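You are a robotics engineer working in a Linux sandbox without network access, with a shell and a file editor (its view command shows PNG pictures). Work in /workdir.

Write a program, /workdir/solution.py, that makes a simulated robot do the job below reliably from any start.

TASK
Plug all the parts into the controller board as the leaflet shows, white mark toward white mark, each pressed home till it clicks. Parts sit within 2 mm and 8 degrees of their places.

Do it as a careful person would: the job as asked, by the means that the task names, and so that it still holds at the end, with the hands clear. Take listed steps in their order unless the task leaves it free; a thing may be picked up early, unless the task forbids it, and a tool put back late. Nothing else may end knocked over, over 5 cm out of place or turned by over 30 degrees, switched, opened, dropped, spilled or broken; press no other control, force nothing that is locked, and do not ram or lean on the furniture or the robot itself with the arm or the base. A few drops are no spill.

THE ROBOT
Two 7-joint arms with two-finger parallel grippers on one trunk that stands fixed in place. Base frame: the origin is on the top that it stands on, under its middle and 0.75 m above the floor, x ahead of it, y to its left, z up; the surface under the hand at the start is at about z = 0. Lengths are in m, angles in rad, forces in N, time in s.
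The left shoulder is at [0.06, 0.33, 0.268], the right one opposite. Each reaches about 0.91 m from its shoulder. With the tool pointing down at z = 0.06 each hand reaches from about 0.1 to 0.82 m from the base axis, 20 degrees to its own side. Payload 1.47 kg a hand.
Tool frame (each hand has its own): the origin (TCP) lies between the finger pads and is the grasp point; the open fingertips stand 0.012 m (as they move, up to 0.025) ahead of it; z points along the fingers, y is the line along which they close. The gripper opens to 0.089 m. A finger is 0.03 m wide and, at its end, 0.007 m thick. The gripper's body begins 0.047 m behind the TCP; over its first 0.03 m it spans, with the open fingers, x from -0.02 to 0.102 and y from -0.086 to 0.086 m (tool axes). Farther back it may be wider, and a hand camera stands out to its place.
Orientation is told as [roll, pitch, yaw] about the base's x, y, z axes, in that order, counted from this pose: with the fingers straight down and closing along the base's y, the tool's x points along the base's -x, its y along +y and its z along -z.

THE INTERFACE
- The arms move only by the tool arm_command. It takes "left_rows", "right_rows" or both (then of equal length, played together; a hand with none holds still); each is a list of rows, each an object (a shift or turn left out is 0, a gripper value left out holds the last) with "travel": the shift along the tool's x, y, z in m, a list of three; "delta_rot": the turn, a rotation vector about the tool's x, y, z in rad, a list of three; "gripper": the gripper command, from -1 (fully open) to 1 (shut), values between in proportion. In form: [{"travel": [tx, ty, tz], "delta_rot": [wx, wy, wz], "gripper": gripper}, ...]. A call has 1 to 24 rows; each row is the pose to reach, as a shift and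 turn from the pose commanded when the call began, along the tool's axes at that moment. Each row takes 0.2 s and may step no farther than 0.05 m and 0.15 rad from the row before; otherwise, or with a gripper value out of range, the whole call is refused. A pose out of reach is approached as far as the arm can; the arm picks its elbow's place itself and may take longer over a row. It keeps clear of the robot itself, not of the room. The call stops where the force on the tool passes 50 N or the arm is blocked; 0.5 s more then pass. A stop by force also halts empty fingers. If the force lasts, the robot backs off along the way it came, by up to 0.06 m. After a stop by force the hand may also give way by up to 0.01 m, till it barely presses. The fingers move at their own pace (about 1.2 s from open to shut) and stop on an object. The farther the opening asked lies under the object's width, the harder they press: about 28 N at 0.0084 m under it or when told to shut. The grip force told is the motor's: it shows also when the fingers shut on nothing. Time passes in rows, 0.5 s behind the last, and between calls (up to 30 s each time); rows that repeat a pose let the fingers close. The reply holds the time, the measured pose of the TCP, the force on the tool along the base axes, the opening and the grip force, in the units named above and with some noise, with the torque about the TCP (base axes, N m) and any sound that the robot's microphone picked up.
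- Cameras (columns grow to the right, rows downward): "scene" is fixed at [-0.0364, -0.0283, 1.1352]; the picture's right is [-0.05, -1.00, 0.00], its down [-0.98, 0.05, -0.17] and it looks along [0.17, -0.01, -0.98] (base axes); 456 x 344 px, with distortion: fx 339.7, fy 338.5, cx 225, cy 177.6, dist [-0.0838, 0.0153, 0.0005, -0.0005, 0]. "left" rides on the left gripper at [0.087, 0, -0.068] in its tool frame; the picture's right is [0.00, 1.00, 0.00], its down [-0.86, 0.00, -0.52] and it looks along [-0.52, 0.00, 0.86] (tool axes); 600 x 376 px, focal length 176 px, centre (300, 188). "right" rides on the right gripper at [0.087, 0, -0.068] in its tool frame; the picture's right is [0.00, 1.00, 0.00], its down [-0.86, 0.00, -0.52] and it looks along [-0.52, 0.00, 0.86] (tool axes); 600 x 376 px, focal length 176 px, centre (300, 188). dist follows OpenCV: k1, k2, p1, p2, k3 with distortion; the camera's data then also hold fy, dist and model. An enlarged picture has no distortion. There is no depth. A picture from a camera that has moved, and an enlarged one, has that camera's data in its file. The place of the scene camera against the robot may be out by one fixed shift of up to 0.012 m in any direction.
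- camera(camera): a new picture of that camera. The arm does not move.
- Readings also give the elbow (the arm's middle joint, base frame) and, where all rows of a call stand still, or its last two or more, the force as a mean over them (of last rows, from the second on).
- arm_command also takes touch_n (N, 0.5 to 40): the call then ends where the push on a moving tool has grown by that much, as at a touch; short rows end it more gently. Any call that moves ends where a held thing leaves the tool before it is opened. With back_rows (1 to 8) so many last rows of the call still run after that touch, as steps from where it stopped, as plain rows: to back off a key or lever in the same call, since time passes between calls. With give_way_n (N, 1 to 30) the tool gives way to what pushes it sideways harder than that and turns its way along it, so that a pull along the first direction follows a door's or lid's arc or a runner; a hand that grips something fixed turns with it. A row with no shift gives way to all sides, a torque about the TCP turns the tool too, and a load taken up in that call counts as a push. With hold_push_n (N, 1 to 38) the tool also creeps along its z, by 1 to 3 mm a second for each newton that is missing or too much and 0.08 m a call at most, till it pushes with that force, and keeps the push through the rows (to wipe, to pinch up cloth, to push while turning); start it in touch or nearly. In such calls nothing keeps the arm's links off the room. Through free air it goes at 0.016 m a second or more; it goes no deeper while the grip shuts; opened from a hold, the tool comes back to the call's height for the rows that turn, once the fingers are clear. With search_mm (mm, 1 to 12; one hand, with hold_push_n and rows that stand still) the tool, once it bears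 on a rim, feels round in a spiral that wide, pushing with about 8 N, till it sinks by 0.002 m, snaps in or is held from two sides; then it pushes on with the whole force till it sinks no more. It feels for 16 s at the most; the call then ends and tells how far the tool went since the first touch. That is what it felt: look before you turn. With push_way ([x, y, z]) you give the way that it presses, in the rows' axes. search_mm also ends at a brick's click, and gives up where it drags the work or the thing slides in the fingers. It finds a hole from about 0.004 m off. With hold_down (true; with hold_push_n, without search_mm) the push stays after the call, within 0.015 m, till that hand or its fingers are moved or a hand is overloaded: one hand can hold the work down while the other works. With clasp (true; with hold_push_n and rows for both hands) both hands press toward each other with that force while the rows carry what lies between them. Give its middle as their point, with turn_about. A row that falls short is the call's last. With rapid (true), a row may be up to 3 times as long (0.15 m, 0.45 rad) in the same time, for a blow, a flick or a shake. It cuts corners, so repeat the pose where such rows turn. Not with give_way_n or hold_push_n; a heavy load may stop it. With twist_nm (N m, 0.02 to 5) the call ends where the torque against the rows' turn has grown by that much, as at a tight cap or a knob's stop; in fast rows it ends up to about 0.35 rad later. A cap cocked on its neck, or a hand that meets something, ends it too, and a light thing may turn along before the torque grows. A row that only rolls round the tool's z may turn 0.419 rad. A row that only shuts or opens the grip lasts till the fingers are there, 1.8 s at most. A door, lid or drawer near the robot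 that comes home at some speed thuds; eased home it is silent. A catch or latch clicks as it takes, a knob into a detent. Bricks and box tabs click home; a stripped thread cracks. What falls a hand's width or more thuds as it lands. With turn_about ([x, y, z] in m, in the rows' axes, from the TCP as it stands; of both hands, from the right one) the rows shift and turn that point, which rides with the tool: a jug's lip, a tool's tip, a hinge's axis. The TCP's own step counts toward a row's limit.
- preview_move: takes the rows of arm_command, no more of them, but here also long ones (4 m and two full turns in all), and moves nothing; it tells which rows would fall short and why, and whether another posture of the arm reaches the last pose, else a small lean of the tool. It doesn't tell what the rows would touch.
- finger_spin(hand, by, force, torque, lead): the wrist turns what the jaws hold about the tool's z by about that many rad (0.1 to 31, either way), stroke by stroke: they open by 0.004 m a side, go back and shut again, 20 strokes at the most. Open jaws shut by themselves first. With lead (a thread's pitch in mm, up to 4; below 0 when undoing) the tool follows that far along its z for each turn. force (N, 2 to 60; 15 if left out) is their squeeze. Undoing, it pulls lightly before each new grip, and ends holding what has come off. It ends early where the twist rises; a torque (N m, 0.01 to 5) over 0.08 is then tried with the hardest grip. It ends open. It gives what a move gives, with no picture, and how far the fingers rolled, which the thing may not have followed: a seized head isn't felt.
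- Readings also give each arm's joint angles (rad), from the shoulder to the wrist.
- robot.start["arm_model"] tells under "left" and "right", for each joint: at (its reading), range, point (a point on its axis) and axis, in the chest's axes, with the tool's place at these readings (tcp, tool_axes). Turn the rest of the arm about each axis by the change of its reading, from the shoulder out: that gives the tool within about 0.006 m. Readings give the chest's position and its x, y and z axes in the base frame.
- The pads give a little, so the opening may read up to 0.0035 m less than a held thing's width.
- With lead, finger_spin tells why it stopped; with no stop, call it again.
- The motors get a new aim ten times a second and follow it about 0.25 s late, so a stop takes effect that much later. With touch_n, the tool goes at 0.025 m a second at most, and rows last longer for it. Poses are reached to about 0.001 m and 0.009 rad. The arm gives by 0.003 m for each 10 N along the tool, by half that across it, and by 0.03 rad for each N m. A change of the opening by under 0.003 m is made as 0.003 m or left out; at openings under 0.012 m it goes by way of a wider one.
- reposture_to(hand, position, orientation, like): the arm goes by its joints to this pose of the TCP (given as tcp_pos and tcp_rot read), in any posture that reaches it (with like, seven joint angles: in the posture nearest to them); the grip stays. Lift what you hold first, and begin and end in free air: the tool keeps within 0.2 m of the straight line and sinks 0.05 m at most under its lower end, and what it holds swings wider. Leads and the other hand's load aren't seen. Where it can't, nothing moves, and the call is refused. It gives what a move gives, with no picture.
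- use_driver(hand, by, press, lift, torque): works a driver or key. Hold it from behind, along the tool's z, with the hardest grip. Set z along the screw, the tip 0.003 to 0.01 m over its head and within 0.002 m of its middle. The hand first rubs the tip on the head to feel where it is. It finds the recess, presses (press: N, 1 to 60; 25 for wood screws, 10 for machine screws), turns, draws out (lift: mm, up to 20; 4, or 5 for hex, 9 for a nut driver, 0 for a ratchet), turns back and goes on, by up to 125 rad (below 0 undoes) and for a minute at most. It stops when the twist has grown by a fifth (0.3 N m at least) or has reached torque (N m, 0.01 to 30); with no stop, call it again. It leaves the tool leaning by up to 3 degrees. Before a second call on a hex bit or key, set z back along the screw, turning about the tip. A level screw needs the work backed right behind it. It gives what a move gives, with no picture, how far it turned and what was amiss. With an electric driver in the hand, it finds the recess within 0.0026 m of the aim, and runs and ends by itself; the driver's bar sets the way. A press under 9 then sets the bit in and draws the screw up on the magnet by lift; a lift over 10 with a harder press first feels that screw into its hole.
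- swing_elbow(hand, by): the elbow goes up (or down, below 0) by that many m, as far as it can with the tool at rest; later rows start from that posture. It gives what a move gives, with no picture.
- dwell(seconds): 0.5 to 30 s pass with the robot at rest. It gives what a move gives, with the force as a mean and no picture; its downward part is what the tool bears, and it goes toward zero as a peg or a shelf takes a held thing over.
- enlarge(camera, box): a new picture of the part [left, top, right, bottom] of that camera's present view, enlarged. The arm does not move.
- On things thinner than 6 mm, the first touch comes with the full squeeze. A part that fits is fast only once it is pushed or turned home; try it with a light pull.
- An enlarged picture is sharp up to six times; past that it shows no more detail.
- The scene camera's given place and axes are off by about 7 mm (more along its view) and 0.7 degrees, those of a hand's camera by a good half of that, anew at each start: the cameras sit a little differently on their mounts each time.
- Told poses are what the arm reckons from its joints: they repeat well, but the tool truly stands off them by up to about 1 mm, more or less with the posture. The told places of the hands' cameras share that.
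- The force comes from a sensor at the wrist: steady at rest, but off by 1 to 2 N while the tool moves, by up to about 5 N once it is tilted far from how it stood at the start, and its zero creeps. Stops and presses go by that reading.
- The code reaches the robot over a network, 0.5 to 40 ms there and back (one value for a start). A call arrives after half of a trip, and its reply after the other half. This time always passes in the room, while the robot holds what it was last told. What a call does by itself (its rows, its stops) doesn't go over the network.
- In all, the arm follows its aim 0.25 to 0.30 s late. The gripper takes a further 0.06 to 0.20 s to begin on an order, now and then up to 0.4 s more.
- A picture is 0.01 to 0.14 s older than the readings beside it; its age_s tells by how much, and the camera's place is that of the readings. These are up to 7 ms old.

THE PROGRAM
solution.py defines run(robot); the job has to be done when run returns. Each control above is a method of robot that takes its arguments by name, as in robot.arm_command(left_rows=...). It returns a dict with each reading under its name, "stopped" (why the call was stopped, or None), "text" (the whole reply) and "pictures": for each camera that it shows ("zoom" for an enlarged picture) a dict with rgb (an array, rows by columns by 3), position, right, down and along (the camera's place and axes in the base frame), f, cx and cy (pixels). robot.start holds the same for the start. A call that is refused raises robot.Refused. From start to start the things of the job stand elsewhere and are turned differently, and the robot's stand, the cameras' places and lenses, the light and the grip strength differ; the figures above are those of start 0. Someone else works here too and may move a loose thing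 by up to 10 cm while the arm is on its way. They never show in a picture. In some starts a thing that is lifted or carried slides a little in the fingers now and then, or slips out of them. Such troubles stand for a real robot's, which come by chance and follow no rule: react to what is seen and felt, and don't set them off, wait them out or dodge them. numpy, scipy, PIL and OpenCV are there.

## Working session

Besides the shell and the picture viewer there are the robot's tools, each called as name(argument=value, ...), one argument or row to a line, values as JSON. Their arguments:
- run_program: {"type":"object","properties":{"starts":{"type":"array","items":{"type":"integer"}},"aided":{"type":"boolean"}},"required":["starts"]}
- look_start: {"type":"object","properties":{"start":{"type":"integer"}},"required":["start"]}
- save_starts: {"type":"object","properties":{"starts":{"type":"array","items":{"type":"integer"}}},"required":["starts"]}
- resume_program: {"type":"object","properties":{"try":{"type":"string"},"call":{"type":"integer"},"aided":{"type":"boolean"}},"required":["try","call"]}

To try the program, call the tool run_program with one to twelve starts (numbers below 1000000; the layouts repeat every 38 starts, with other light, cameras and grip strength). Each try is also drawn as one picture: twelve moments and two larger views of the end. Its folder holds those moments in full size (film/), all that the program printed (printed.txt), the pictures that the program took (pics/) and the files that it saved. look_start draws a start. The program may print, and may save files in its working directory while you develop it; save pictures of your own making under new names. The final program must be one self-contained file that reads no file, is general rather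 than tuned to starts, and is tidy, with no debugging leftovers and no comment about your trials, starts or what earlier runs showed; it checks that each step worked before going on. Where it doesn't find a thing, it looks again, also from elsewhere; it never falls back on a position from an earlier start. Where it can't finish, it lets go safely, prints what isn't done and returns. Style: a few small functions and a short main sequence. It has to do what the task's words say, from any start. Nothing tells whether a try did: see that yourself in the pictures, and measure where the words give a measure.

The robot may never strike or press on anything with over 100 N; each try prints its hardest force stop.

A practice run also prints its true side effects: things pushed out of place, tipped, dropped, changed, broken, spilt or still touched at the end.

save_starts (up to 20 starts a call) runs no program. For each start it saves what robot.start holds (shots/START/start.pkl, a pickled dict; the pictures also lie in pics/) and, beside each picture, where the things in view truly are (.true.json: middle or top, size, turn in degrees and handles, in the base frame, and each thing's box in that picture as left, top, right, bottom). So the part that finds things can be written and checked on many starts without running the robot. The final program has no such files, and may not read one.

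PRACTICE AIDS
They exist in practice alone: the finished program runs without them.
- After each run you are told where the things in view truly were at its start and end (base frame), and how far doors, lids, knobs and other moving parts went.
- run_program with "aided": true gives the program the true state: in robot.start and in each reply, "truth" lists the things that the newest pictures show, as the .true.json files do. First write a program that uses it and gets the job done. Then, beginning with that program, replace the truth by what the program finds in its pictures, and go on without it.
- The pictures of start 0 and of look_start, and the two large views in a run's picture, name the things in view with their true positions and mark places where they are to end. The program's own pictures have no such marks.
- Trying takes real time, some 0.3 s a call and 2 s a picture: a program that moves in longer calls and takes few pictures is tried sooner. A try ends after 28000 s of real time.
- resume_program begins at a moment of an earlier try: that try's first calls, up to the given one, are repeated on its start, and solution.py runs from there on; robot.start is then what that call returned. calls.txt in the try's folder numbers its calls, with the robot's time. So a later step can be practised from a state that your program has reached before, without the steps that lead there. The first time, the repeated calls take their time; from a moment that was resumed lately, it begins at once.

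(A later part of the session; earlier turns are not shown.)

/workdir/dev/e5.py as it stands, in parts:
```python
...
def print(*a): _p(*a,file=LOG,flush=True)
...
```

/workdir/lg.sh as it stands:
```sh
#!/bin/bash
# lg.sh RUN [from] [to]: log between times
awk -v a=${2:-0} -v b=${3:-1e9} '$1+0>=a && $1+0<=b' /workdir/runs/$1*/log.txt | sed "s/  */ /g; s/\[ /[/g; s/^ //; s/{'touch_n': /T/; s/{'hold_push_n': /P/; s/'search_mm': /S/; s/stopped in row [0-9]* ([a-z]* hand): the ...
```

```bash
cd /workdir && W=190 ./lg.sh 025_start75 2050 2900 | grep -v REFUSED | grep -E "SEEK|FOUND|FILLED|!! (adv|sur|sea)|INSPECT|PLAN|TAKE|INSERT|PRESS" | head -70; cat dev/ld.py dev/t_all.py dev/t_search.py
```

```text
2064.2 !! advance Barred ([208.8 -243.4 39.3] tilt 20 yaw -52)
2064.2 PLAN 0.3s knob left c 7.6 w 20.7 ([215.7 -252.2 45.3] tilt -20 yaw -52) -> SEAT ([252.3 26.6 66.3] tilt -20 yaw -30)
2069.9 INSPECT v61 0.3s True knob [217.5 -255.2 14.4] tilt 0 dir -24 up z m 130 q [1.8] TRUE orange point err [0.5 0.8 0.4] yaw -115.0 tilt 0
2069.9 PLAN 0.3s knob left c 6.1 w 20.7 ([215.5 -252.5 45.3] tilt -20 yaw -54) -> SEAT ([252.3 26.6 66.3] tilt -20 yaw -30)
2069.9 TAKE knob
2101.4 INSERT True click [-1. -0.3 -0.3]
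2104.4 FILLED knob True
2104.4 PLAN 0.2s display right c 3.6 w 57.5 ([242.4 304.7 34. ] tilt 20 yaw 94) -> SEAT ([251.4 200.2 50. ] tilt 20 yaw 0)
2120.9 INSPECT v63 0.9s True display [241.9 305.4 13.8] tilt 0 dir 93 up z m 939 q [2.2] TRUE display modu err [-0.1 -0.6 -0.2] yaw 3.0 tilt 0
2120.9 PLAN 0.3s display right c 1.6 w 57.5 ([242. 304.1 34. ] tilt 20 yaw 93) -> SEAT ([251.4 200.2 50. ] tilt 20 yaw 0)
2120.9 TAKE display
2136.8 !! advance Trouble a part has slipped out of the fingers
2158.9 SEEK search 12s 2 board [331.9 120.6 17. ] missing []
2158.9 FOUND display [207.1 285.5 19.4] tilt 161 dir -1 up z m 992 TRUE display modu err [-0.9 0.5 0.4] yaw 90.0 tilt 160
2158.9 PLAN 11.4s display left c 15.9 w 57.5 ([215.4 285.7 38.8] tilt -41 yaw -0) -> spot ([275.7 -100. 34.4] tilt 30 yaw -180)
2189.0 INSPECT v67 1.0s False display [216.8 287.1 20.2] tilt 76 dir -0 up x m 164 q [0.3] TRUE display modu err [8.8 2.1 1.2] yaw 90.0 tilt 160
2189.0 !! advance Trouble the display is not where it seemed to be
2214.8 SEEK survey 29s 2 board [330.2 120.6 17. ] missing []
2214.8 PLAN 7.6s display left c 16.7 w 57.5 ([216.3 286.6 35.9] tilt -45 yaw 0) -> spot ([275.1 -99.8 34. ] tilt 30 yaw -179)
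2258.2 INSPECT v68 0.8s False display [220.8 287.2 20.2] tilt 76 dir 1 up x m 109 q [0.3] TRUE display modu err [12.8 2.2 1.2] yaw 90.0 tilt 160
2258.2 !! advance Trouble the display is not where it seemed to be
2271.3 SEEK search 21s 1 board [331.6 120.2 17. ] missing ['display']
2301.5 SEEK search 23s 1 board [331.3 120.4 17. ] missing ['display']
2334.7 SEEK search 8s 1 board [331.3 120.4 17. ] missing ['display']
2355.0 SEEK search 3s 1 board [331.3 120.4 17. ] missing ['display']
2372.2 SEEK search 6s 1 board [331.3 120.4 17. ] missing ['display']
2395.3 SEEK search 8s 1 board [331.3 120.4 17. ] missing ['display']
2422.8 SEEK search 5s 1 board [331.3 120.4 17. ] missing ['display']
2446.7 SEEK search 8s 1 board [331.3 120.4 17. ] missing ['display']
2472.6 SEEK search 3s 1 board [331.3 120.4 17. ] missing ['display']
2492.4 SEEK search 3s 1 board [331.3 120.4 17. ] missing ['display']
2492.4 !! advance Lost no display is in sight and in reach
2539.8 SEEK survey 50s 2 board [330. 120.6 17. ] missing []
2539.8 PLAN 11.4s display right c 19.5 w 57.5 ([215.2 285.3 38. ] tilt -41 yaw -0) -> spot ([336.3 -220.1 34.7] tilt 30 yaw 180)
2575.0 INSPECT v99 0.7s False display [206. 291. 13.8] tilt 180 dir 180 up z m 385 q [0.4] TRUE display modu err [-2. 6. -5.2] yaw 90.0 tilt 160
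2575.0 !! advance Trouble the display is not where it seemed to be
2598.9 SEEK search 17s 1 board [331.5 120.1 17. ] missing ['display']
2625.1 SEEK search 26s 1 board [331.5 120.1 17. ] missing ['display']
2661.8 SEEK search 6s 1 board [331.5 120.1 17. ] missing ['display']
2679.3 SEEK search 2s 1 board [331.5 120.1 17. ] missing ['display']
2704.8 SEEK search 6s 1 board [331.5 120.1 17. ] missing ['display']
2729.4 SEEK search 3s 1 board [331.5 120.1 17. ] missing ['display']
2751.6 SEEK search 6s 1 board [331.5 120.1 17. ] missing ['display']
2776.0 SEEK search 2s 1 board [331.5 120.1 17. ] missing ['display']
2794.0 SEEK search 3s 1 board [331.5 120.1 17. ] missing ['display']
2814.1 SEEK search 3s 1 board [331.5 120.1 17. ] missing ['display']
2814.1 !! advance Lost no display is in sight and in reach
2851.0 SEEK survey 48s 2 board [330.1 120.7 17. ] missing []
2851.0 PLAN 4.2s display right c 16.9 w 57.5 ([215.1 285.2 37.1] tilt -42 yaw -0) -> spot ([276.1 -150.1 34.5] tilt 30 yaw 180)
2884.6 INSPECT v130 0.8s True display [206.1 286.7 13.8] tilt 180 dir 180 up z m 609 q [0.8] TRUE display modu err [-1.9 1.7 -5.2] yaw 90.0 tilt 160
2891.6 INSPECT v131 2.0s True display [206.6 285.3 17.7] tilt 156 dir -2 up z m 1025 q [1.8 1.3] TRUE display modu err [-1.4 0.3 -1.3] yaw 90.0 tilt 160
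2891.6 PLAN 4.1s display right c 16.2 w 57.5 ([211. 285.7 37.6] tilt -28 yaw 0) -> spot ([276.5 -99.8 32.5] tilt 39 yaw -179)
import glob,pickle,sys,json,time
for f in sorted(glob.glob('/workdir/src/[a-h]_*.py')): exec(compile(open(f).read(),f,'exec'))
np.set_printoptions(precision=2,suppress=True,linewidth=170)
class FakeArm:
    def __init__(s,side): s.side,s.mount,s.board,s.width=side,np.eye(4),None,.0887; s.joints=np.array([0,0,0,2,0,1.2,0.])
    def hovers(s,t): return False
    def parked(s): return False
def load(n):
    A={s:FakeArm(s) for s in SIDES}
    V=[View(A[s],p,cv2.imdecode(im,1)) for s,p,im in pickle.load(open(sorted(glob.glob(f'/workdir/runs/01[01]_start{n}/out.pkl'))[-1],'rb'))]
    return A,V
def truth(n):
    T={}
    for c in ['scene','left','right']:
        for t in json.load(open(f'/workdir/shots/{n}/pics/000_{c}.true.json'))['things']: T[(t['name'],tuple(t['centre']))]=t
    return list(T.values())
def save(im,n='a'): cv2.imwrite(f'/tmp/{n}.png',np.ascontiguousarray(im[...,::-1]) if im.ndim==3 else im)
def cal(n,pr=False):
    A,V=load(n)
    for k,s in enumerate(SIDES):
        W=V[5*k:5*k+5]; b=find_board(W[0],find_marks(W[0],.2)); c=0; A[s].board=calibrate(A[s],W,raised(b,BOARD_TOP-b[2,3]))
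        if pr:
            M=[match_marks(v,find_marks(v,.08),A[s].board) for v in W]
            print(n,s,c,[len(m[1]) for m in M],np.array([np.abs(mark_errors([m],A[s].board)).mean()*.2 for m in M if len(m[1])]),A[s].mount[:3,3]*1000,rotvec(A[s].mount[:3,:3])*1000,A[s].board[:2,3]*1000,round(np.degrees(rotvec(A[s].board[:3,:3])[2]),2))
    return A,[V[i] for i in (0,4,5,9)]
def warp(v,P):
    uv=v.project(P).astype('f4'); return cv2.remap(v.rgb,uv[...,0],uv[...,1],cv2.INTER_LINEAR)
NAMES={'plug-in relay':RELAY,'smoothing capacitor':CAPACITOR,'two-way terminal plug':PLUGS[0],'three-way terminal plug':PLUGS[1],'four-way terminal plug':PLUGS[2],'yellow plug-in fuse':FUSES[0],'red plug-in fuse':FUSES[1],'motor driver module':DRIVER,'processor module':PROCESSOR,'plug-in buzzer':BUZZER,'display module':DISPLAY,'orange pointer knob':KNOB}
def desc(p):
    T=p.pose; up=T[2,2]>.7; d=T[:3,0] if up else T[:3,2]
    return f"{p.kind.name[:9]:9} {(p.middle()*1e3).round(1)} tilt {np.degrees(np.arccos(np.clip(T[2,2],-1,1))):.0f} dir {np.degrees(np.arctan2(d[1],d[0])):.0f} up {'xyz'[np.abs(T[2,:3]).argmax()]} m {p.margin:.0f}"
def overlay(v,p,r=.04,g=.0004):
    m=p.middle(); P=Patch(v,m,g,Known(pose((9,9,0)),[]),(2*r,2*r)); im=v.sample(sheet(P.corner,P.shape,g)).copy(); c=np.zeros(P.shape,'u1'); d,w=P.draw(p.kind,p.pose); c[w[1:]]=d
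    e=(c!=np.roll(c,1,0))|(c!=np.roll(c,1,1)); im[e]=im[e]//2+(127,0,127); return im[::-1,::-1]
KINDS={s.kind.name:s.kind for s in SOCKETS}
def mkbench(ground,level,B,S):
    if isinstance(ground,tuple): return Bench(*(np.round(g.astype('f4'),4) for g in ground),level,B,S)
    tall=(ground>.0095)&(np.abs(ground-.017)>1e-4)&(np.arange(1000)[:,None]>400)
    return Bench(ground*~tall,ground*tall,level,B,S)
def bench(run,i=0):
    f=sorted(glob.glob(f'/workdir/runs/{run}'+('' if run[-1]=='/' else '*/')+'bench*.pkl'),key=lambda f:int(f.split('bench')[1][:-4]))[i]
    ground,level,B,P,*S=pickle.load(open(f,'rb')); b=mkbench(ground,level,B,[SOCKETS[i] for i in sum(S,[])]); b.loose=[Part(KINDS[k],T) for k,T in P]; return b
def TP(p,tilt,yaw): return pose(np.array(p)*MM,turn(2,np.radians(yaw))@turn(1,-np.radians(tilt))@DOWN)
def arm_at(side,q,w=.089,board=None):
    a=Arm.__new__(Arm); a.side=side; a.joints=np.array(q,float); a.tool=pose(*forward(side,a.joints)[2:]); a.width=w; a.load=np.zeros((0,3)); g=a.sign=SIDES[side]; a.home=viewpoint((0.2,0.6*g,0.47),0.6*g,0.2); a.board=board; return a
def views(pat):
    out=[]
    for f in sorted(glob.glob('/workdir/runs/'+pat)):
        for side,mount,cast,board,told,focal,centre,im,*op in pickle.load(open(f,'rb')):
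            v=View.__new__(View); v.arm=FakeArm(side); v.arm.mount,v.arm.cast,v.arm.board=mount,cast,board; v.told,v.focal,v.centre,v.rgb=told,focal,centre,cv2.imdecode(im,1); v.opening=(op or [.0887])[0]; out.append(v)
    return out
def getbench(n):
    if glob.glob(f'/workdir/runs/017_start{n}/bench*'): return bench(f'017_start{n}/')
    ground,level,B,P=pickle.load(open(f'/tmp/bench{n}.pkl','rb')); b=mkbench(ground,level,B,[]); b.loose=[Part(list(NAMES.values())[k],T) for k,T in P]; return b
def compare(n,b,tol=3):
    T=[t for t in truth(n%38) if t['name'] in NAMES]; seen=set()
    for p in b.loose:
        t=min(T,key=lambda t:np.linalg.norm(t['centre']-p.middle())); e=(p.middle()-t['centre'])*1e3
        if np.linalg.norm(e)<20: seen.add(id(t))
        if np.linalg.norm(e)<20 and (NAMES[t['name']] is not p.kind or np.linalg.norm(e)>tol): print(' ',n,desc(p),'|',t['name'],e.round(1),t['yaw'],t['tilt'])
    for t in T:
        if id(t) not in seen and not any(np.linalg.norm(np.subtract(t['centre'],u['centre']))<.01 for u in T if id(u) in seen): print(' ',n,'MISSED',t['name'],t['centre'],t['yaw'],t['tilt'])
exec(open('dev/ld.py').read())
exec(open('dev/t_plan.py').read().split("\n",1)[1].split("if __name__")[0])
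def gb(n):
    if glob.glob(f'/workdir/runs/018_start{n}/bench*') and not glob.glob(f'/workdir/runs/017_start{n}/bench*'): return bench(f'018_start{n}/')
    return getbench(n)
if __name__=='__main__':
  for n in map(int,sys.argv[1:]):
    b=gb(n); A=[FakeArm(s) for s in SIDES]; print('START',n,b.board[:2,3]*1e3,len(b.loose)); T0=time.time(); N=0
    for so in SOCKETS:
        ps=[p for p in b.loose if p.kind is so.kind]
        if not ps: print('  no',so.kind.name); continue
        p=min(ps,key=lambda p:flips(p.kind,p.pose))
        for _ in range(5):
            t=time.time(); st=Planner(b,A,p,so,[]).plan(); N+=1
            print(f"  {desc(p)[:-4]} {time.time()-t:.1f}s",st and sdesc(st,p.pose),flush=True)
            if st is None or st.seats: break
            p.pose=st.goal
        b.loose.remove(p); b.seated.append(so)
    print('TOTAL',n,N,round(time.time()-T0),flush=True)
exec(open('dev/ld.py').read())
def state(run,t):
    B,P,S,T=pickle.load(open(f'runs/{run}/state{t}.pkl','rb'))
    f=max((f for f in glob.glob(f'runs/{run}/bench*.pkl') if int(f.split('bench')[1][:-4])<=int(t)),key=lambda f:int(f.split('bench')[1][:-4]))
    g,l,*_=pickle.load(open(f,'rb')); b=mkbench(g,l,B,[SOCKETS[i] for i in S]); b.loose=[Part(KINDS[k],T_) for k,T_ in P]
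    return b,T
def tdesc(T,p):
    if not T: return ''
    t=min(T,key=lambda t:np.linalg.norm(t['centre']-p.middle())); return f"| {t['name'][:12]} err {((p.middle()-t['centre'])*1e3).round(1)} yaw {t.get('yaw')} tilt {t.get('tilt')}"
if __name__=='__main__':
  tiles=[]
  for a in sys.argv[1:]:
    run,t=a.split(':'); b,T=state(run,t); V=views(f'{run}/search{t}.pkl'); old=list(b.loose); t0=time.time(); miss=[k.name for k in b.missing().elements()]; b.seek(V)
    print(a,f'{time.time()-t0:.0f}s',miss)
    for p in b.loose:
        if p not in old:
            pp=nearest_patches(V,p.middle(),b.known())
            print('   new',desc(p),np.array([x.belief(p.kind,p.pose) for x in pp]),tdesc(T,p))
            im=np.hstack([overlay(v,p) for v in (V+V)[:3]]).copy(); cv2.putText(im,a[4:]+' '+p.kind.name,(2,12),0,.45,(255,255,0)); tiles.append(im)
  while len(tiles)%3: tiles.append(0*tiles[0])
  if tiles: save(np.vstack([np.hstack(tiles[i:i+3]) for i in range(0,len(tiles),3)]))
```

```bash
cd /workdir && for r in 025_start50 025_start42; do echo == $r; t=$(grep -E "not gripped" runs/$r/log.txt | awk '{print $1}'); for x in $t; do W=190 ./lg.sh $r $(python -c "print($x-16)") $x | grep -v REFUSED; echo; done; done
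```

```text
== 025_start50
132.1 INSPECT v3 1.3s True 2-way plug [449.8 533.2 11.5] tilt 87 dir 17 up x m 213 q [2.4 2.3 2. ] TRUE two-way term err [1.8 0.2 -1.5] yaw 107.0 tilt 90
132.1 PLAN 4.9s 2-way plug left c 12.4 w 23.7 ([449.6 529. 35.5] tilt -2 yaw -73) -> spot ([319.1 572.9 36.6] tilt -0 yaw 107)
132.1 TAKE 2-way plug
139.8 #119 l [450.1 528.4 115.2] F [0.5 0.1 0.2] w 33.5 
143.6 #120 l [449.7 529.2 36.2] F [0. 0.2 0.1] w 33.5 T7} 
144.9 #121 l [449.7 529.2 36.2] F [0.2 0.3 -0.2] w 0.0 
145.9 #122 l [449.7 529.2 36.2] F [0.4 0.6 0.1] w 10.0 
147.3 #123 l [449.3 529.7 115.9] F [0.3 0.3 0. ] w 10.0 
147.3 !! take Trouble the 2-way plug was not gripped
147.3 !! advance Trouble the 2-way plug was not gripped
147.3 PLAN 5.1s 2-way plug left c 12.4 w 23.7 ([449.6 529. 35.5] tilt -2 yaw -73) -> spot ([319.1 572.9 36.6] tilt -0 yaw 107)

132.1 INSPECT v3 1.3s True 2-way plug [449.8 533.2 11.5] tilt 87 dir 17 up x m 213 q [2.4 2.3 2. ] TRUE two-way term err [1.8 0.2 -1.5] yaw 107.0 tilt 90
132.1 PLAN 4.9s 2-way plug left c 12.4 w 23.7 ([449.6 529. 35.5] tilt -2 yaw -73) -> spot ([319.1 572.9 36.6] tilt -0 yaw 107)
132.1 TAKE 2-way plug
139.8 #119 l [450.1 528.4 115.2] F [0.5 0.1 0.2] w 33.5 
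143.6 #120 l [449.7 529.2 36.2] F [0. 0.2 0.1] w 33.5 T7} 
144.9 #121 l [449.7 529.2 36.2] F [0.2 0.3 -0.2] w 0.0 
145.9 #122 l [449.7 529.2 36.2] F [0.4 0.6 0.1] w 10.0 
147.3 #123 l [449.3 529.7 115.9] F [0.3 0.3 0. ] w 10.0 
147.3 !! take Trouble the 2-way plug was not gripped
147.3 !! advance Trouble the 2-way plug was not gripped
147.3 PLAN 5.1s 2-way plug left c 12.4 w 23.7 ([449.6 529. 35.5] tilt -2 yaw -73) -> spot ([319.1 572.9 36.6] tilt -0 yaw 107)

1932.7 #1195 rep l [258.9 33.2 113.9] F [0.1 -0.1 0.2] w 88.8 [0.8 -0.2 0.2 2.6 0. 0.7 2.1] stops so far: 2, the hardest at 62 N
1933.7 INSPECT v59 0.2s True buzzer [264.3 45.3 14.5] tilt 0 dir 98 up z m 45 q [1.2] TRUE plug-in buzz err [1.3 2.3 -3.5] yaw 107.0 tilt 90
1933.7 PLAN 2.0s buzzer left c 0.8 w 24.7 ([259.8 34.2 34.1] tilt -0 yaw -112) -> SEAT ([315.1 110. 50.1] tilt -0 yaw -0)
1933.7 TAKE buzzer
1937.5 #1199 l [259.3 34.5 114. ] F [-0.3 -0.1 0. ] w 34.8 stops so far: 2, the hardest at 62 N
1941.2 #1200 l [259.9 34.7 34.4] F [-0.1 0.1 0.3] w 34.8 T7} stops so far: 2, the hardest at 62 N
1942.4 #1201 l [259.9 34.7 34.4] F [-0.3 -0.1 0.4] w 28.4 stops so far: 2, the hardest at 62 N
1943.6 #1202 l [259.8 34.7 34.3] F [-0.2 -0.2 0.3] w 38.1 stops so far: 2, the hardest at 62 N
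1944.8 #1203 l [260.2 34.2 114.6] F [0. 0. 0.1] w 38.1 stops so far: 2, the hardest at 62 N
1944.8 !! take Trouble the buzzer was not gripped
1944.8 !! advance Trouble the buzzer was not gripped
1944.8 PLAN 2.1s buzzer left c 2.4 w 24.7 ([265.9 33.4 34.1] tilt -0 yaw -82) -> SEAT ([315.1 110. 50.1] tilt -0 yaw -0)

1932.7 #1195 rep l [258.9 33.2 113.9] F [0.1 -0.1 0.2] w 88.8 [0.8 -0.2 0.2 2.6 0. 0.7 2.1] stops so far: 2, the hardest at 62 N
1933.7 INSPECT v59 0.2s True buzzer [264.3 45.3 14.5] tilt 0 dir 98 up z m 45 q [1.2] TRUE plug-in buzz err [1.3 2.3 -3.5] yaw 107.0 tilt 90
1933.7 PLAN 2.0s buzzer left c 0.8 w 24.7 ([259.8 34.2 34.1] tilt -0 yaw -112) -> SEAT ([315.1 110. 50.1] tilt -0 yaw -0)
1933.7 TAKE buzzer
1937.5 #1199 l [259.3 34.5 114. ] F [-0.3 -0.1 0. ] w 34.8 stops so far: 2, the hardest at 62 N
1941.2 #1200 l [259.9 34.7 34.4] F [-0.1 0.1 0.3] w 34.8 T7} stops so far: 2, the hardest at 62 N
1942.4 #1201 l [259.9 34.7 34.4] F [-0.3 -0.1 0.4] w 28.4 stops so far: 2, the hardest at 62 N
1943.6 #1202 l [259.8 34.7 34.3] F [-0.2 -0.2 0.3] w 38.1 stops so far: 2, the hardest at 62 N
1944.8 #1203 l [260.2 34.2 114.6] F [0. 0. 0.1] w 38.1 stops so far: 2, the hardest at 62 N
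1944.8 !! take Trouble the buzzer was not gripped
1944.8 !! advance Trouble the buzzer was not gripped
1944.8 PLAN 2.1s buzzer left c 2.4 w 24.7 ([265.9 33.4 34.1] tilt -0 yaw -82) -> SEAT ([315.1 110. 50.1] tilt -0 yaw -0)

== 025_start42
241.5 #192 rep l [375.9 -133.1 115.5] F [1.1 0.9 -1.1] w 33.6 [1.2 0.3 -0.2 2.2 -0.8 0.4 -1.7] 
243.0 #193 l [375.9 -133.3 115.6] F [1.4 0.9 -1.1] w 88.8 
244.0 INSPECT v7 0.6s True 4-way plug [389.8 -137.8 12.5] tilt 90 dir 160 up x m 303 q [2.2] TRUE four-way ter err [-1.2 1.2 -0.5] yaw -109.0 tilt 90
244.0 PLAN 2.5s 4-way plug left c 8.4 w 31.2 ([375.4 -132.6 35.9] tilt 30 yaw -20) -> spot ([367.9 462.1 32.2] tilt -60 yaw 70)
244.0 TAKE 4-way plug
248.5 #197 l [375.3 -132.1 115.9] F [1.3 1. -1.2] w 41.3 
252.2 #198 l [375. -132.8 36.4] F [1.2 0.9 -1.1] w 41.3 T7} 
253.6 #199 l [375. -132.8 36.4] F [1.3 1. -1.2] w 0.0 
254.7 #200 l [375. -132.8 36.3] F [1.3 1. -1.2] w 10.0 
255.8 #201 l [375.1 -132.9 116.5] F [1.2 1.2 -1.3] w 10.0 
255.8 !! take Trouble the 4-way plug was not gripped
255.8 !! advance Trouble the 4-way plug was not gripped
255.8 PLAN 2.5s 4-way plug left c 8.4 w 31.2 ([375.4 -132.6 35.9] tilt 30 yaw -20) -> spot ([367.9 462.1 32.2] tilt -60 yaw 70)

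241.5 #192 rep l [375.9 -133.1 115.5] F [1.1 0.9 -1.1] w 33.6 [1.2 0.3 -0.2 2.2 -0.8 0.4 -1.7] 
243.0 #193 l [375.9 -133.3 115.6] F [1.4 0.9 -1.1] w 88.8 
244.0 INSPECT v7 0.6s True 4-way plug [389.8 -137.8 12.5] tilt 90 dir 160 up x m 303 q [2.2] TRUE four-way ter err [-1.2 1.2 -0.5] yaw -109.0 tilt 90
244.0 PLAN 2.5s 4-way plug left c 8.4 w 31.2 ([375.4 -132.6 35.9] tilt 30 yaw -20) -> spot ([367.9 462.1 32.2] tilt -60 yaw 70)
244.0 TAKE 4-way plug
248.5 #197 l [375.3 -132.1 115.9] F [1.3 1. -1.2] w 41.3 
252.2 #198 l [375. -132.8 36.4] F [1.2 0.9 -1.1] w 41.3 T7} 
253.6 #199 l [375. -132.8 36.4] F [1.3 1. -1.2] w 0.0 
254.7 #200 l [375. -132.8 36.3] F [1.3 1. -1.2] w 10.0 
255.8 #201 l [375.1 -132.9 116.5] F [1.2 1.2 -1.3] w 10.0 
255.8 !! take Trouble the 4-way plug was not gripped
255.8 !! advance Trouble the 4-way plug was not gripped
255.8 PLAN 2.5s 4-way plug left c 8.4 w 31.2 ([375.4 -132.6 35.9] tilt 30 yaw -20) -> spot ([367.9 462.1 32.2] tilt -60 yaw 70)
```

```bash
cd /workdir && W=230 ./lg.sh 025_start75 | grep -v REFUSED | grep -nE "FILLED|HOME|INSERT|PRESS|!! adv" | head -30; W=230 ./lg.sh 025_start50 | grep -v REFUSED | grep -nE "FILLED|HOME|INSERT|PRESS|!! adv" | head -30
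```

```text
61:176.1 HOME [418.7 230. 53. ]
71:197.2 INSERT True click [-0.8 0. -0.3]
74:199.5 FILLED 2-way plug True
109:269.1 HOME [413.1 180.1 53. ]
119:290.1 INSERT True click [-1.3 0. 1.4]
122:292.8 FILLED 3-way plug True
166:374.3 HOME [412.9 125.2 52.1]
176:396.3 INSERT True click [-1.1 -0.3 -0.4]
179:399.4 FILLED 4-way plug True
195:426.6 HOME [388.3 61.7 48.8]
205:448.0 INSERT True click [-0. 0.2 -1.3]
208:450.7 FILLED yellow fuse True
246:616.8 HOME [387.6 7.2 55. ]
261:636.9 INSERT True silent [-1.8 0.4 9.4]
264:639.3 PRESS top 76.35759999999999
274:649.5 !! advance Trouble the red fuse did not click
285:664.9 !! advance Lost no red fuse is in sight and in reach
294:698.6 !! advance Lost no red fuse is in sight and in reach
305:768.4 !! advance Lost no red fuse is in sight and in reach
315:834.1 !! advance Lost no red fuse is in sight and in reach
325:901.1 !! advance Lost no red fuse is in sight and in reach
336:969.8 !! advance Lost no red fuse is in sight and in reach
337:969.8 FILLED red fuse False
375:1120.2 HOME [357.1 230.1 50.2]
387:1144.1 INSERT True silent [-2.2 0.2 2.1]
390:1146.4 PRESS top 78.8576
398:1161.2 FILLED relay True
425:1208.8 HOME [356.9 179.9 50. ]
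437:1233.6 INSERT True silent [-1.3 0. 1.8]
440:1235.9 PRESS top 78.8576
36:147.3 !! advance Trouble the 2-way plug was not gripped
66:202.6 HOME [413.5 329.6 52.3]
80:232.5 INSERT True click [-1.7 -1.3 -0.5]
83:235.7 FILLED 2-way plug True
124:316.1 HOME [413.5 279.4 53.2]
134:338.4 INSERT True click [-1.8 -0.2 -0.6]
137:340.5 FILLED 3-way plug True
143:352.3 !! advance Barred ([351.7 -133.2 34.1] tilt -52 yaw -161)
174:406.2 HOME [413.3 225. 53. ]
186:430.5 INSERT True silent [-2.2 -0.4 0.8]
189:432.8 PRESS top 69.0576
197:446.4 FILLED 4-way plug True
227:508.8 HOME [391.1 160.8 46. ]
239:530.9 INSERT True silent [-4.4 0.1 3.9]
242:533.0 PRESS top 76.35759999999999
253:545.1 !! advance Trouble the yellow fuse did not click
264:558.7 !! advance Lost no yellow fuse is in sight and in reach
273:599.2 !! advance Lost no yellow fuse is in sight and in reach
283:663.0 !! advance Lost no yellow fuse is in sight and in reach
293:726.3 !! advance Lost no yellow fuse is in sight and in reach
303:788.9 !! advance Lost no yellow fuse is in sight and in reach
313:852.6 !! advance Lost no yellow fuse is in sight and in reach
314:852.6 FILLED yellow fuse False
327:960.9 !! advance Barred ([245.4 -67.1 35. ] tilt 42 yaw 41)
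340:984.2 HOME [385.9 107.6 52.4]
354:1013.4 INSERT True click [-0.8 -0.5 1.1]
357:1016.2 FILLED red fuse True
396:1105.8 HOME [356.6 329.6 50.2]
408:1130.1 INSERT True silent [-2. -0.9 1.3]
411:1132.5 PRESS top 78.8576
```

```bash
cd /workdir && W=330 ./lg.sh 025_start75 451 670 | grep -v REFUSED | sed 's/stops so far.*//' | cut -c1-260
```

```text
483.7 #301 rep l [172.9 -158. 111.6] F [0.6 -0.1 -0.1] w 40.1 [1.1 0.2 0.4 2.2 -0.4 0.7 -0. ] 
485.2 #302 l [173.2 -158. 111.7] F [0.6 0. -0.3] w 88.8 
486.2 INSPECT v16 0.5s True red fuse [179.9 -152.3 4.3] tilt 87 dir 177 up x m 311 q [2.5] TRUE red plug-in err [0.9 1.7 -4.7] yaw -99.0 tilt 105
491.0 #305 rep l [187.7 -109.9 116.1] F [0.5 -0.2 -0.2] w 88.8 [1.1 0.1 0.1 2.2 -0. 0.8 2.7] 
492.1 INSPECT v17 0.9s True red fuse [179.6 -153.9 7.9] tilt 104 dir 171 up x m 493 q [2.9 3. ] TRUE red plug-in err [0.6 0.1 -1.1] yaw -99.0 tilt 105
492.1 PLAN 20.5s red fuse left c 13.4 w 31.0 ([173.6 -152.7 31.6] tilt -1 yaw 81) -> spot ([259.9 -110. 34.6] tilt -0 yaw 81)
517.9 #308 rep l [173. -153.1 111.6] F [0.5 -0.1 -0.3] w 88.8 [1.4 0.2 -0. 2.2 -0.4 0.7 -0. ] 
518.9 INSPECT v18 1.4s True red fuse [179.8 -153.9 7.8] tilt 106 dir 171 up x m 538 q [3.1 2.8 3. ] TRUE red plug-in err [0.8 0.1 -1.2] yaw -99.0 tilt 105
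518.9 PLAN 24.5s red fuse left c 14.8 w 27.5 ([178.5 -154.6 33.2] tilt 16 yaw -8) -> spot ([265.8 -110.9 34.9] tilt 0 yaw -9)
547.7 #311 rep l [178.9 -154.8 113.4] F [0.5 0.1 -0.1] w 88.8 [1.5 0.2 -0. 2.1 -0.4 0.8 -1.6] 
548.7 INSPECT v19 1.9s True red fuse [179.5 -153.7 7.8] tilt 106 dir 171 up x m 532 q [2.9 3.1 2.8 3. ] TRUE red plug-in err [0.5 0.3 -1.2] yaw -99.0 tilt 105
548.7 PLAN 36.7s red fuse left c 13.2 w 27.5 ([178.2 -154.2 33.4] tilt 16 yaw -8) -> spot ([265.9 -110.9 35. ] tilt 0 yaw -8)
548.7 TAKE red fuse
579.5 #315 l [177.7 -154.3 113.6] F [0.6 0.1 -0.4] w 47.3 
583.3 #316 l [178. -154.3 32.7] F [0.5 0. -0.2] w 37.7 T7} 
584.4 #317 l [177.9 -154.4 33. ] F [0.4 0.2 0.7] w 29.3 
585.6 #318 l [177.7 -153.7 113.3] F [0.6 -0.1 -0.5] w 29.3 
587.6 #319 rep l [265.3 -110.3 114.4] F [0.6 -0.2 -0.2] w 29.3 [1.2 0.2 -0. 2.1 0. 0.8 -2.2] 
591.5 #321 l [266.2 -110.9 33.6] F [0.6 -0.1 -0.3] w 29.3 T5} 
592.6 #322 l [266.2 -110.9 33.6] F [0.7 -0.1 -0.3] w 38.9 
593.7 #323 l [265.6 -111.1 114.6] F [0.5 -0.3 -0.1] w 38.9 
593.7 PLAN 0.5s red fuse left c 9.6 w 29.5 ([245.1 -107.8 35.9] tilt 37 yaw -8) -> SEAT ([387.7 7.7 51.4] tilt -53 yaw -180)
596.7 #324 rep l [245.1 -107.4 115.9] F [0.5 0.2 -0.5] w 38.9 [1.4 0.1 -0. 2.4 -1. 0.7 -1.1] 
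598.3 #325 l [245.2 -107.6 116. ] F [0.5 0.2 -0.5] w 88.8 
599.3 INSPECT v20 0.5s True red fuse [259.8 -109.6 9.3] tilt 87 dir 172 up x m 241 q [2.1] TRUE red plug-in err [-0.2 0.4 -0.7] yaw -98.0 tilt 88
599.3 PLAN 0.5s red fuse left c 7.6 w 29.5 ([243.1 -107.3 36.2] tilt 34 yaw -8) -> SEAT ([387.7 7.7 54.8] tilt -53 yaw -180)
599.3 TAKE red fuse
601.7 #329 l [242.9 -108.2 116.5] F [0.4 0.1 -0.4] w 39.1 
605.5 #330 l [242.9 -106.9 35.8] F [0.7 0.2 -0.5] w 39.1 T7} 
606.6 #331 l [242.9 -106.9 35.9] F [0.6 0.2 -0.2] w 30.0 
607.9 #332 l [243.6 -106.8 116.2] F [0.5 0.1 -0.5] w 30.0 
610.5 #333 rep l [279.5 -77.7 150.5] F [0.6 0.4 -0.8] w 30.0 [0.7 -0.1 0.5 2.5 -1.1 0.4 -0.3] 
612.6 #334 rep l [315.4 -49.5 155.1] F [0.4 0.1 -1. ] w 30.0 [-0.2 -0.4 1.2 2.6 -1.4 0.1 0.8] 
614.6 #335 rep l [387.7 8.1 134.8] F [0.4 0.2 -0.4] w 30.0 [-0.6 -0.8 1.5 2.6 -0.6 0.1 1.8] 
615.6 SIGHT v21 False TRUE red plug-in err [-1.3 -0.1 6.5] yaw 90.0 tilt 1
616.8 SIGHT v22 (2, array([-0.4, -0.5, 0. ])) TRUE red plug-in err [-1.3 -0.1 6.5] yaw 90.0 tilt 1
616.8 HOME [387.6 7.2 55. ]
621.1 #350 l [387.9 7. 66.3] F [0. -0.1 -0.4] w 30.0 T5} TOUCH 
621.9 #351 l [387.8 7.2 66.3] F [-0.3 0.5 2.2] w 30.0 T5} 
623.0 #352 l [387.2 7.3 65.7] F [-1.5 0.9 -0.6] w 30.0 T4} TOUCH 
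625.8 #353 l [385.8 7.4 64.1] F [-1.2 0.1 7.6] w 30.0 P7} 
626.5 #354 l [385.8 7.4 64.1] F [0.3 -0.1 -0.4] w 30.0 P14} stopped in row 2 (left hand): the arm was blocked (arm near the robot's body) 
627.2 #355 l [385.8 7.4 64.1] F [0.4 -0.2 -0.2] w 30.0 P11} stopped in row 1 (left hand): the arm was blocked (arm near the robot's body) 
629.2 #356 l [385.8 7.5 64.1] F [0.8 -0.1 -0.5] w 30.0 P3} stopped in row 8 (left hand): the arm was blocked (forearm on the robot's body) the left forearm leant on something, up to 12 N | 
630.3 #357 l [385.8 7.4 64.1] F [0.4 0.1 -0.3] w 30.0 T4} TOUCH | 
631.5 #358 l [385.8 7.6 64.3] F [0.7 -0.9 -0.6] w 30.0 T4} TOUCH | 
632.1 #359 l [385.8 7.5 64.3] F [0.1 -1.3 0. ] w 30.0 P27} stopped in row 1 (left hand): the arm was blocked (forearm on the robot's body) the left forearm leant on something, up to 8 N | 
632.8 #360 l [385.8 7.5 64.3] F [1.9 -0.1 -1.4] w 30.0 P11} stopped in row 1 (left hand): the arm was blocked (forearm on the robot's body) the left forearm leant on something, up to 12 N | 
635.0 #361 l [385.8 7.6 64.3] F [0.7 -0.6 -0.6] w 30.0 P3} stopped in row 9 (left hand): the arm was blocked (forearm on the robot's body) the left forearm leant on something, up to 24 N | 
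636.1 #362 l [385.8 7.6 64.4] F [0.4 0.3 -0.3] w 30.0 T4} TOUCH | 
636.9 #363 l [385.8 7.6 64.4] F [0.3 0.3 -0.3] w 30.0 T4} stopped in row 2 (left hand): the arm was blocked (forearm on the robot's body) 
636.9 INSERT True silent [-1.8 0.4 9.4]
638.0 #364 l [385.8 7.6 64.4] F [0.6 0. -0.5] w 40.1 
639.3 #365 l [385.8 8.4 144.2] F [0.4 0.1 -0.4] w 40.1 
639.3 PRESS top 76.35759999999999
640.7 #366 l [385.8 8.4 144.1] F [0.4 0.1 -0.5] w 0.0 
643.4 #367 rep l [411.2 7.6 116.2] F [0.5 0.5 -0.1] w 0.0 [0.5 0.2 0.2 2.2 -0. 0.8 2.3] 
645.1 #368 l [411.4 7.8 86.7] F [0.8 -0.1 -0.1] w 0.0 T5} 
646.8 #369 l [411.9 7.9 82.4] F [0.3 0. 0.7] w 0.0 T4} TOUCH | TOUCH 
648.0 #370 l [411.2 7.6 156.5] F [1.1 -0.2 -0.3] w 0.0 
648.0 !! press Trouble the red fuse did not click
648.0 PUTBACK
648.7 #371 l [411.3 7.6 156.1] F [0.8 0. -0.4] w 0.0 
649.5 #372 l [411.3 7.6 156. ] F [0.8 0. -0.2] w 0.0 
649.5 !! advance Trouble the red fuse did not click
655.7 #373 rep l [367.7 -122.4 311.7] F [0.6 -0.1 -0.4] w 0.0 [0.8 0.2 0.2 1.5 -0. 1.4 -2.1] 
658.1 #374 l [367.7 -122.4 311.4] F [0.6 -0.2 -0.3] w 88.8 
659.1 SIGHT v23 (4, array([-0.5, 0.8, 0. ])) 
660.7 #377 rep l [454.3 7.6 290. ] F [0.6 -0.1 -0.1] w 88.8 [0.5 0.3 0.1 1.4 0.2 1.6 -2.5] 
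661.7 SIGHT v24 (2, array([-0.1, 0. , 0. ])) 
663.9 #380 rep l [367.4 137.9 311.1] F [0.7 -0.3 -0.3] w 88.8 [0.6 -0.4 -0.1 2.2 -0. 1.3 -2.6] 
664.9 SIGHT v25 (6, array([1.2, 0.1, 0. ])) 
664.9 SEEK search 4s 13 board [331.4 119.9 17. ] missing []
664.9 FOUND red fuse [413.8 8.1 43.5] tilt 0 dir 0 up z m 91 TRUE red plug-in err [0.8 0.1 0.5] yaw 91.0 tilt 2
664.9 PLAN 10.1s red fuse None
664.9 !! advance Lost no red fuse is in sight and in reach
```

```bash
cd /workdir && W=330 ./lg.sh 025_start50 447 600 | grep -v REFUSED | sed 's/stops so far.*//' | cut -c1-260; cat dev/t_press.py
```

```text
456.2 #288 rep l [411.1 27.6 113.2] F [0.4 0. 0.2] w 0.0 [0.6 0.1 0.1 2.3 -0. 0.7 0. ] 
458.2 #289 l [411.1 27.6 113.2] F [0.2 0.1 -0.1] w 88.8 
459.2 INSPECT v15 0.4s True yellow fuse [402. 35.9 9.3] tilt 87 dir -41 up x m 287 q [2.6] TRUE yellow plug- err [1. -1.1 -0.7] yaw 49.0 tilt 88
459.2 PLAN 5.8s yellow fuse left c 15.9 w 29.5 ([408.1 30.5 38.9] tilt 12 yaw 139) -> spot ([253.6 2.7 39. ] tilt 15 yaw 49)
459.2 TAKE yellow fuse
466.8 #293 l [408.7 30.7 119.4] F [0.2 0.1 -0.2] w 39.7 
470.6 #294 l [407.9 30.7 38.8] F [0.1 0. 0.2] w 39.7 T7} 
471.7 #295 l [407.9 30.8 38.8] F [0.1 0.3 0.1] w 30.0 
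472.9 #296 l [408.1 30.9 118.8] F [0.5 0. -0.2] w 30.0 
475.3 #297 rep l [253.2 3. 119. ] F [0.2 -0.1 0.1] w 30.0 [0.8 -0.1 0.4 2.4 -0.3 0.9 -1. ] 
479.4 #299 l [254.4 2.7 38.9] F [0.2 -0.3 0.9] w 30.0 T5} TOUCH 
480.4 #300 l [254.3 2.7 38.8] F [0.3 0. 0.1] w 40.0 
481.6 #301 l [254.1 3.3 118.9] F [0.2 0.3 0. ] w 40.0 
481.6 PLAN 0.7s yellow fuse left c 8.1 w 27.5 ([253.7 2.9 32.4] tilt -60 yaw -131) -> SEAT ([391. 161.8 46. ] tilt 30 yaw 0)
487.6 #302 rep l [253.6 3. 112.3] F [0.3 0. 0.2] w 40.0 [1.3 0.4 0.1 2. -0.7 1.6 2.7] 
489.2 #303 l [253.6 3.1 112.1] F [0.3 -0.2 -0.2] w 88.8 
490.3 INSPECT v16 0.4s True yellow fuse [262.7 11.5 9.3] tilt 87 dir -129 up x m 337 q [2.8] TRUE yellow plug- err [0.7 -0.5 -0.7] yaw -39.0 tilt 88
490.3 PLAN 0.5s yellow fuse left c 6.0 w 27.5 ([257.1 4.6 32.6] tilt -57 yaw -129) -> SEAT ([390.6 161.8 46.6] tilt 30 yaw 0)
490.3 TAKE yellow fuse
492.7 #307 l [256.9 4.2 113. ] F [0.5 -0.2 0. ] w 37.5 
496.5 #308 l [257.1 5.4 32.2] F [0.7 -0.3 0.1] w 37.5 T7} 
497.7 #309 l [257.1 5.3 32.3] F [0.5 0. 0.5] w 28.9 
498.9 #310 l [257.9 4.4 112.9] F [0.4 -0.1 0. ] w 28.9 
501.2 #311 rep l [290.9 44.2 146.4] F [0.1 -0.3 -0.1] w 28.9 [1. -0.2 0.3 2.6 -1. 1. 2.1] 
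503.1 #313 rep l [357.7 23.6 199.8] F [0.4 -0.1 0. ] w 28.9 [0.6 -0.4 0.4 2.7 -1.8 0.6 1.7] 
505.1 #314 rep l [357.5 123.3 152.5] F [0.1 0.1 -0.2] w 28.9 [0.2 -0.5 0.5 2.9 -2.6 0.2 1.2] 
507.8 #315 rep l [390.9 162.1 126.2] F [0.3 0. -0.2] w 28.9 [-0.9 -0.6 1.2 2.5 -2.2 -0.5 -0.3] 
508.8 SIGHT v17 (4, array([0.2, -1.1, 0. ])) TRUE yellow plug- err [0.3 -0.8 0.5] yaw 90.0 tilt 1
508.8 HOME [391.1 160.8 46. ]
512.2 #319 l [391.3 160.8 57. ] F [0.1 0.1 -0.2] w 28.9 T5} 
514.1 #321 l [391.3 160.9 57.1] F [0.4 0. -0.1] w 28.9 T5} 
516.0 #323 l [391.1 160.4 56. ] F [0.5 0.2 0.1] w 28.9 T5} 
517.5 #324 l [389.6 160.8 51.3] F [-0.1 0.3 1.1] w 28.9 T4} TOUCH 
520.1 #325 l [389.3 160.6 50.5] F [-2. 2.2 9.3] w 28.9 P7} 
522.7 #326 l [388.7 160.9 48.3] F [0.8 0.9 13.6] w 28.9 P14} 
524.5 #327 l [388.5 160.7 47. ] F [0.1 0. 0.9] w 28.9 P27} stopped in row 7 (left hand): the force on the tool passed its limit at 52 N (the readings are from after the stop) 
526.3 #328 l [386.6 161. 47.3] F [-2. 0.9 4.7] w 28.9 P11} stopped in row 7 (left hand): the force on the tool passed its limit at 62 N (the readings are from after the stop) 
528.9 #329 l [386.6 160.9 49.4] F [5.2 -2. -0.3] w 28.9 P3} 
530.1 #330 l [386.7 160.9 49.9] F [0.2 -0.4 0.9] w 28.9 T4} TOUCH | TOUCH 
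530.9 #331 l [386.7 160.9 49.9] F [0.1 -0.2 1. ] w 28.9 T4} TOUCH | TOUCH 
530.9 INSERT True silent [-4.4 0.1 3.9]
531.9 #332 l [387. 161.9 48.7] F [0. 0.1 -0.1] w 38.9 
533.0 #333 l [387. 161.5 129. ] F [0.3 -0.4 -0.1] w 38.9 
533.0 PRESS top 76.35759999999999
534.5 #334 l [387.1 161.5 128.9] F [0.3 0.1 0. ] w 0.0 
536.8 #335 rep l [502.1 119.6 283.1] F [0.2 0.3 0.2] w 0.0 [0. -0.4 0.4 2.5 -1.1 0.2 0. ] 
538.8 #336 rep l [409.4 161.4 116.3] F [0.1 0. 0. ] w 0.0 [0.8 -0.1 -0.4 2.5 -0.1 0.7 0.5] 
540.5 #337 l [409.1 160.7 86.3] F [0. -0.2 -0.1] w 0.0 T5} 
542.2 #338 l [409.8 160.4 82.6] F [0.3 -0.1 1. ] w 0.0 T4} TOUCH | TOUCH 
543.5 #339 l [408.7 160.5 156.4] F [0.2 0.4 -0.1] w 0.0 
543.5 !! press Trouble the yellow fuse did not click
543.5 PUTBACK
544.3 #340 l [408.9 160.4 156.2] F [0.2 0.1 0.1] w 0.0 
545.1 #341 l [408.8 160.4 156.2] F [0.5 -0.1 0.1] w 0.0 
545.1 !! advance Trouble the yellow fuse did not click
549.6 #342 rep l [365. 31.1 311.9] F [0.1 0. -0.1] w 0.0 [0.6 -0.2 0.1 2. 0. 1.3 -2.4] 
551.6 #343 l [365.3 30.7 311.8] F [0.3 0. -0.2] w 88.3 
552.6 SIGHT v18 (6, array([-1.7, 0.3, 0. ])) 
554.4 #346 rep l [453.2 161.1 289.2] F [0.3 -0.1 -0.2] w 88.3 [0.4 0.1 -0.1 1.8 0.1 1.6 -2.8] 
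555.4 SIGHT v19 (3, array([0.2, 0.3, 0. ])) 
557.7 #349 rep l [365.5 290.8 311.6] F [0. 0. 0.2] w 88.3 [0.7 -0.7 -0.4 2.3 -0.2 1.4 -2.7] 
558.7 SIGHT v20 (8, array([0.4, 0.2, 0. ])) 
558.7 SEEK search 5s 14 board [330.8 219.9 17. ] missing []
558.7 FOUND yellow fuse [411.7 160.9 43. ] tilt 1 dir -0 up z m 125 TRUE yellow plug- err [1.7 -1.1 -0. ] yaw 90.0 tilt 2
558.7 PLAN 7.5s yellow fuse None
558.7 !! advance Lost no yellow fuse is in sight and in reach
572.9 #352 rep l [310.9 320. 357.4] F [-0.1 -0.2 0.3] w 88.3 [0.9 -0.6 -0.6 2.1 -0.2 1.9 -2.7] 
582.1 #367 rep l [310.5 520.2 357.8] F [0.1 0. 0.3] w 88.3 [-0.4 -0.3 -0.1 2. -0.2 1.8 2.6] 
586.5 #382 rep l [259.8 640.1 386.3] F [0.1 0.1 -0.1] w 88.3 [-0.8 -0.2 -0.1 1.8 -0.1 1.8 2.8] 
590.5 #383 rep r [503.5 -299.5 371.5] F [0.5 -0.9 0. ] w 88.8 [-0.2 0.1 0.2 1.5 0. 1.7 0.4] 
594.0 #384 rep r [309.9 119.9 357.7] F [0. -1.1 -0.2] w 88.8 [0.6 0.3 0.5 1.3 0.1 1.7 -2.1] 
598.0 #399 rep r [310.1 -80.5 357.5] F [0.3 -0.6 -0.4] w 88.8 [0.6 -0.2 0. 1.9 0.2 1.7 -2.5] 
599.2 SEEK survey 39s 14 board [329.9 219.6 17. ] missing []
599.2 PLAN 7.8s yellow fuse None
599.2 !! advance Lost no yellow fuse is in sight and in reach
import glob,re,numpy as np,collections
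num=lambda s:np.array(s.split(),float)
pos=lambda l:num(re.search(r'(?:arm|rep) . \[([^\]]*)\]',l)[1])
D=collections.defaultdict(list)
for f in sorted(glob.glob('/workdir/runs/02*/log.txt')):
    L=[l for l in open(f) if 'YAW' not in l]
    for i,l in enumerate(L):
        if ' TAKE ' in l: kind=l.split('TAKE')[1].strip()
        if ' PLAN ' in l and 'SEAT' in l: plan=l
        if ' rep ' in l: q=re.findall(r'\[([^\]]*)\]',l)[-1]
        if ' SIGHT ' in l: sg=re.search(r'err \[([^\]]*)\] yaw (\S+) tilt (\S+)',l)
        if ' HOME ' in l: home=num(re.search(r'\[(.*)\]',l)[1]); j=i
        if ' INSERT ' in l and 'fuse' in kind:
            t=[x for x in L[j:i] if "'touch_n': 4" in x][0]; ps=[x for x in L[j:i] if 'hold_push' in x]
            print(f.split('/')[-2][1:],kind[0],re.findall(r'tilt (-?\d+) yaw (-?\d+)',plan)[1],re.search(r' w (\S+)',plan)[1],'q',re.sub(' +',' ',q),'| err',sg and (re.sub(' +',' ',sg[1]),sg[3]),'touch %.1f'%(pos(t)-home)[2],' '.join('%.1f/%.1f'%tuple((pos(x)-home)[[0,2]]) for x in ps[:3]),l.split()[2][0],l.split()[3])
        if ' PRESS ' in l:
            top=float(l.split()[-1]); t=next(x for x in L[i:] if "'touch_n': 4" in x); D[kind].append(round(pos(t)[2]-top,1))
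for k in D: print(k,' '.join(map(str,sorted(D[k]))))
```

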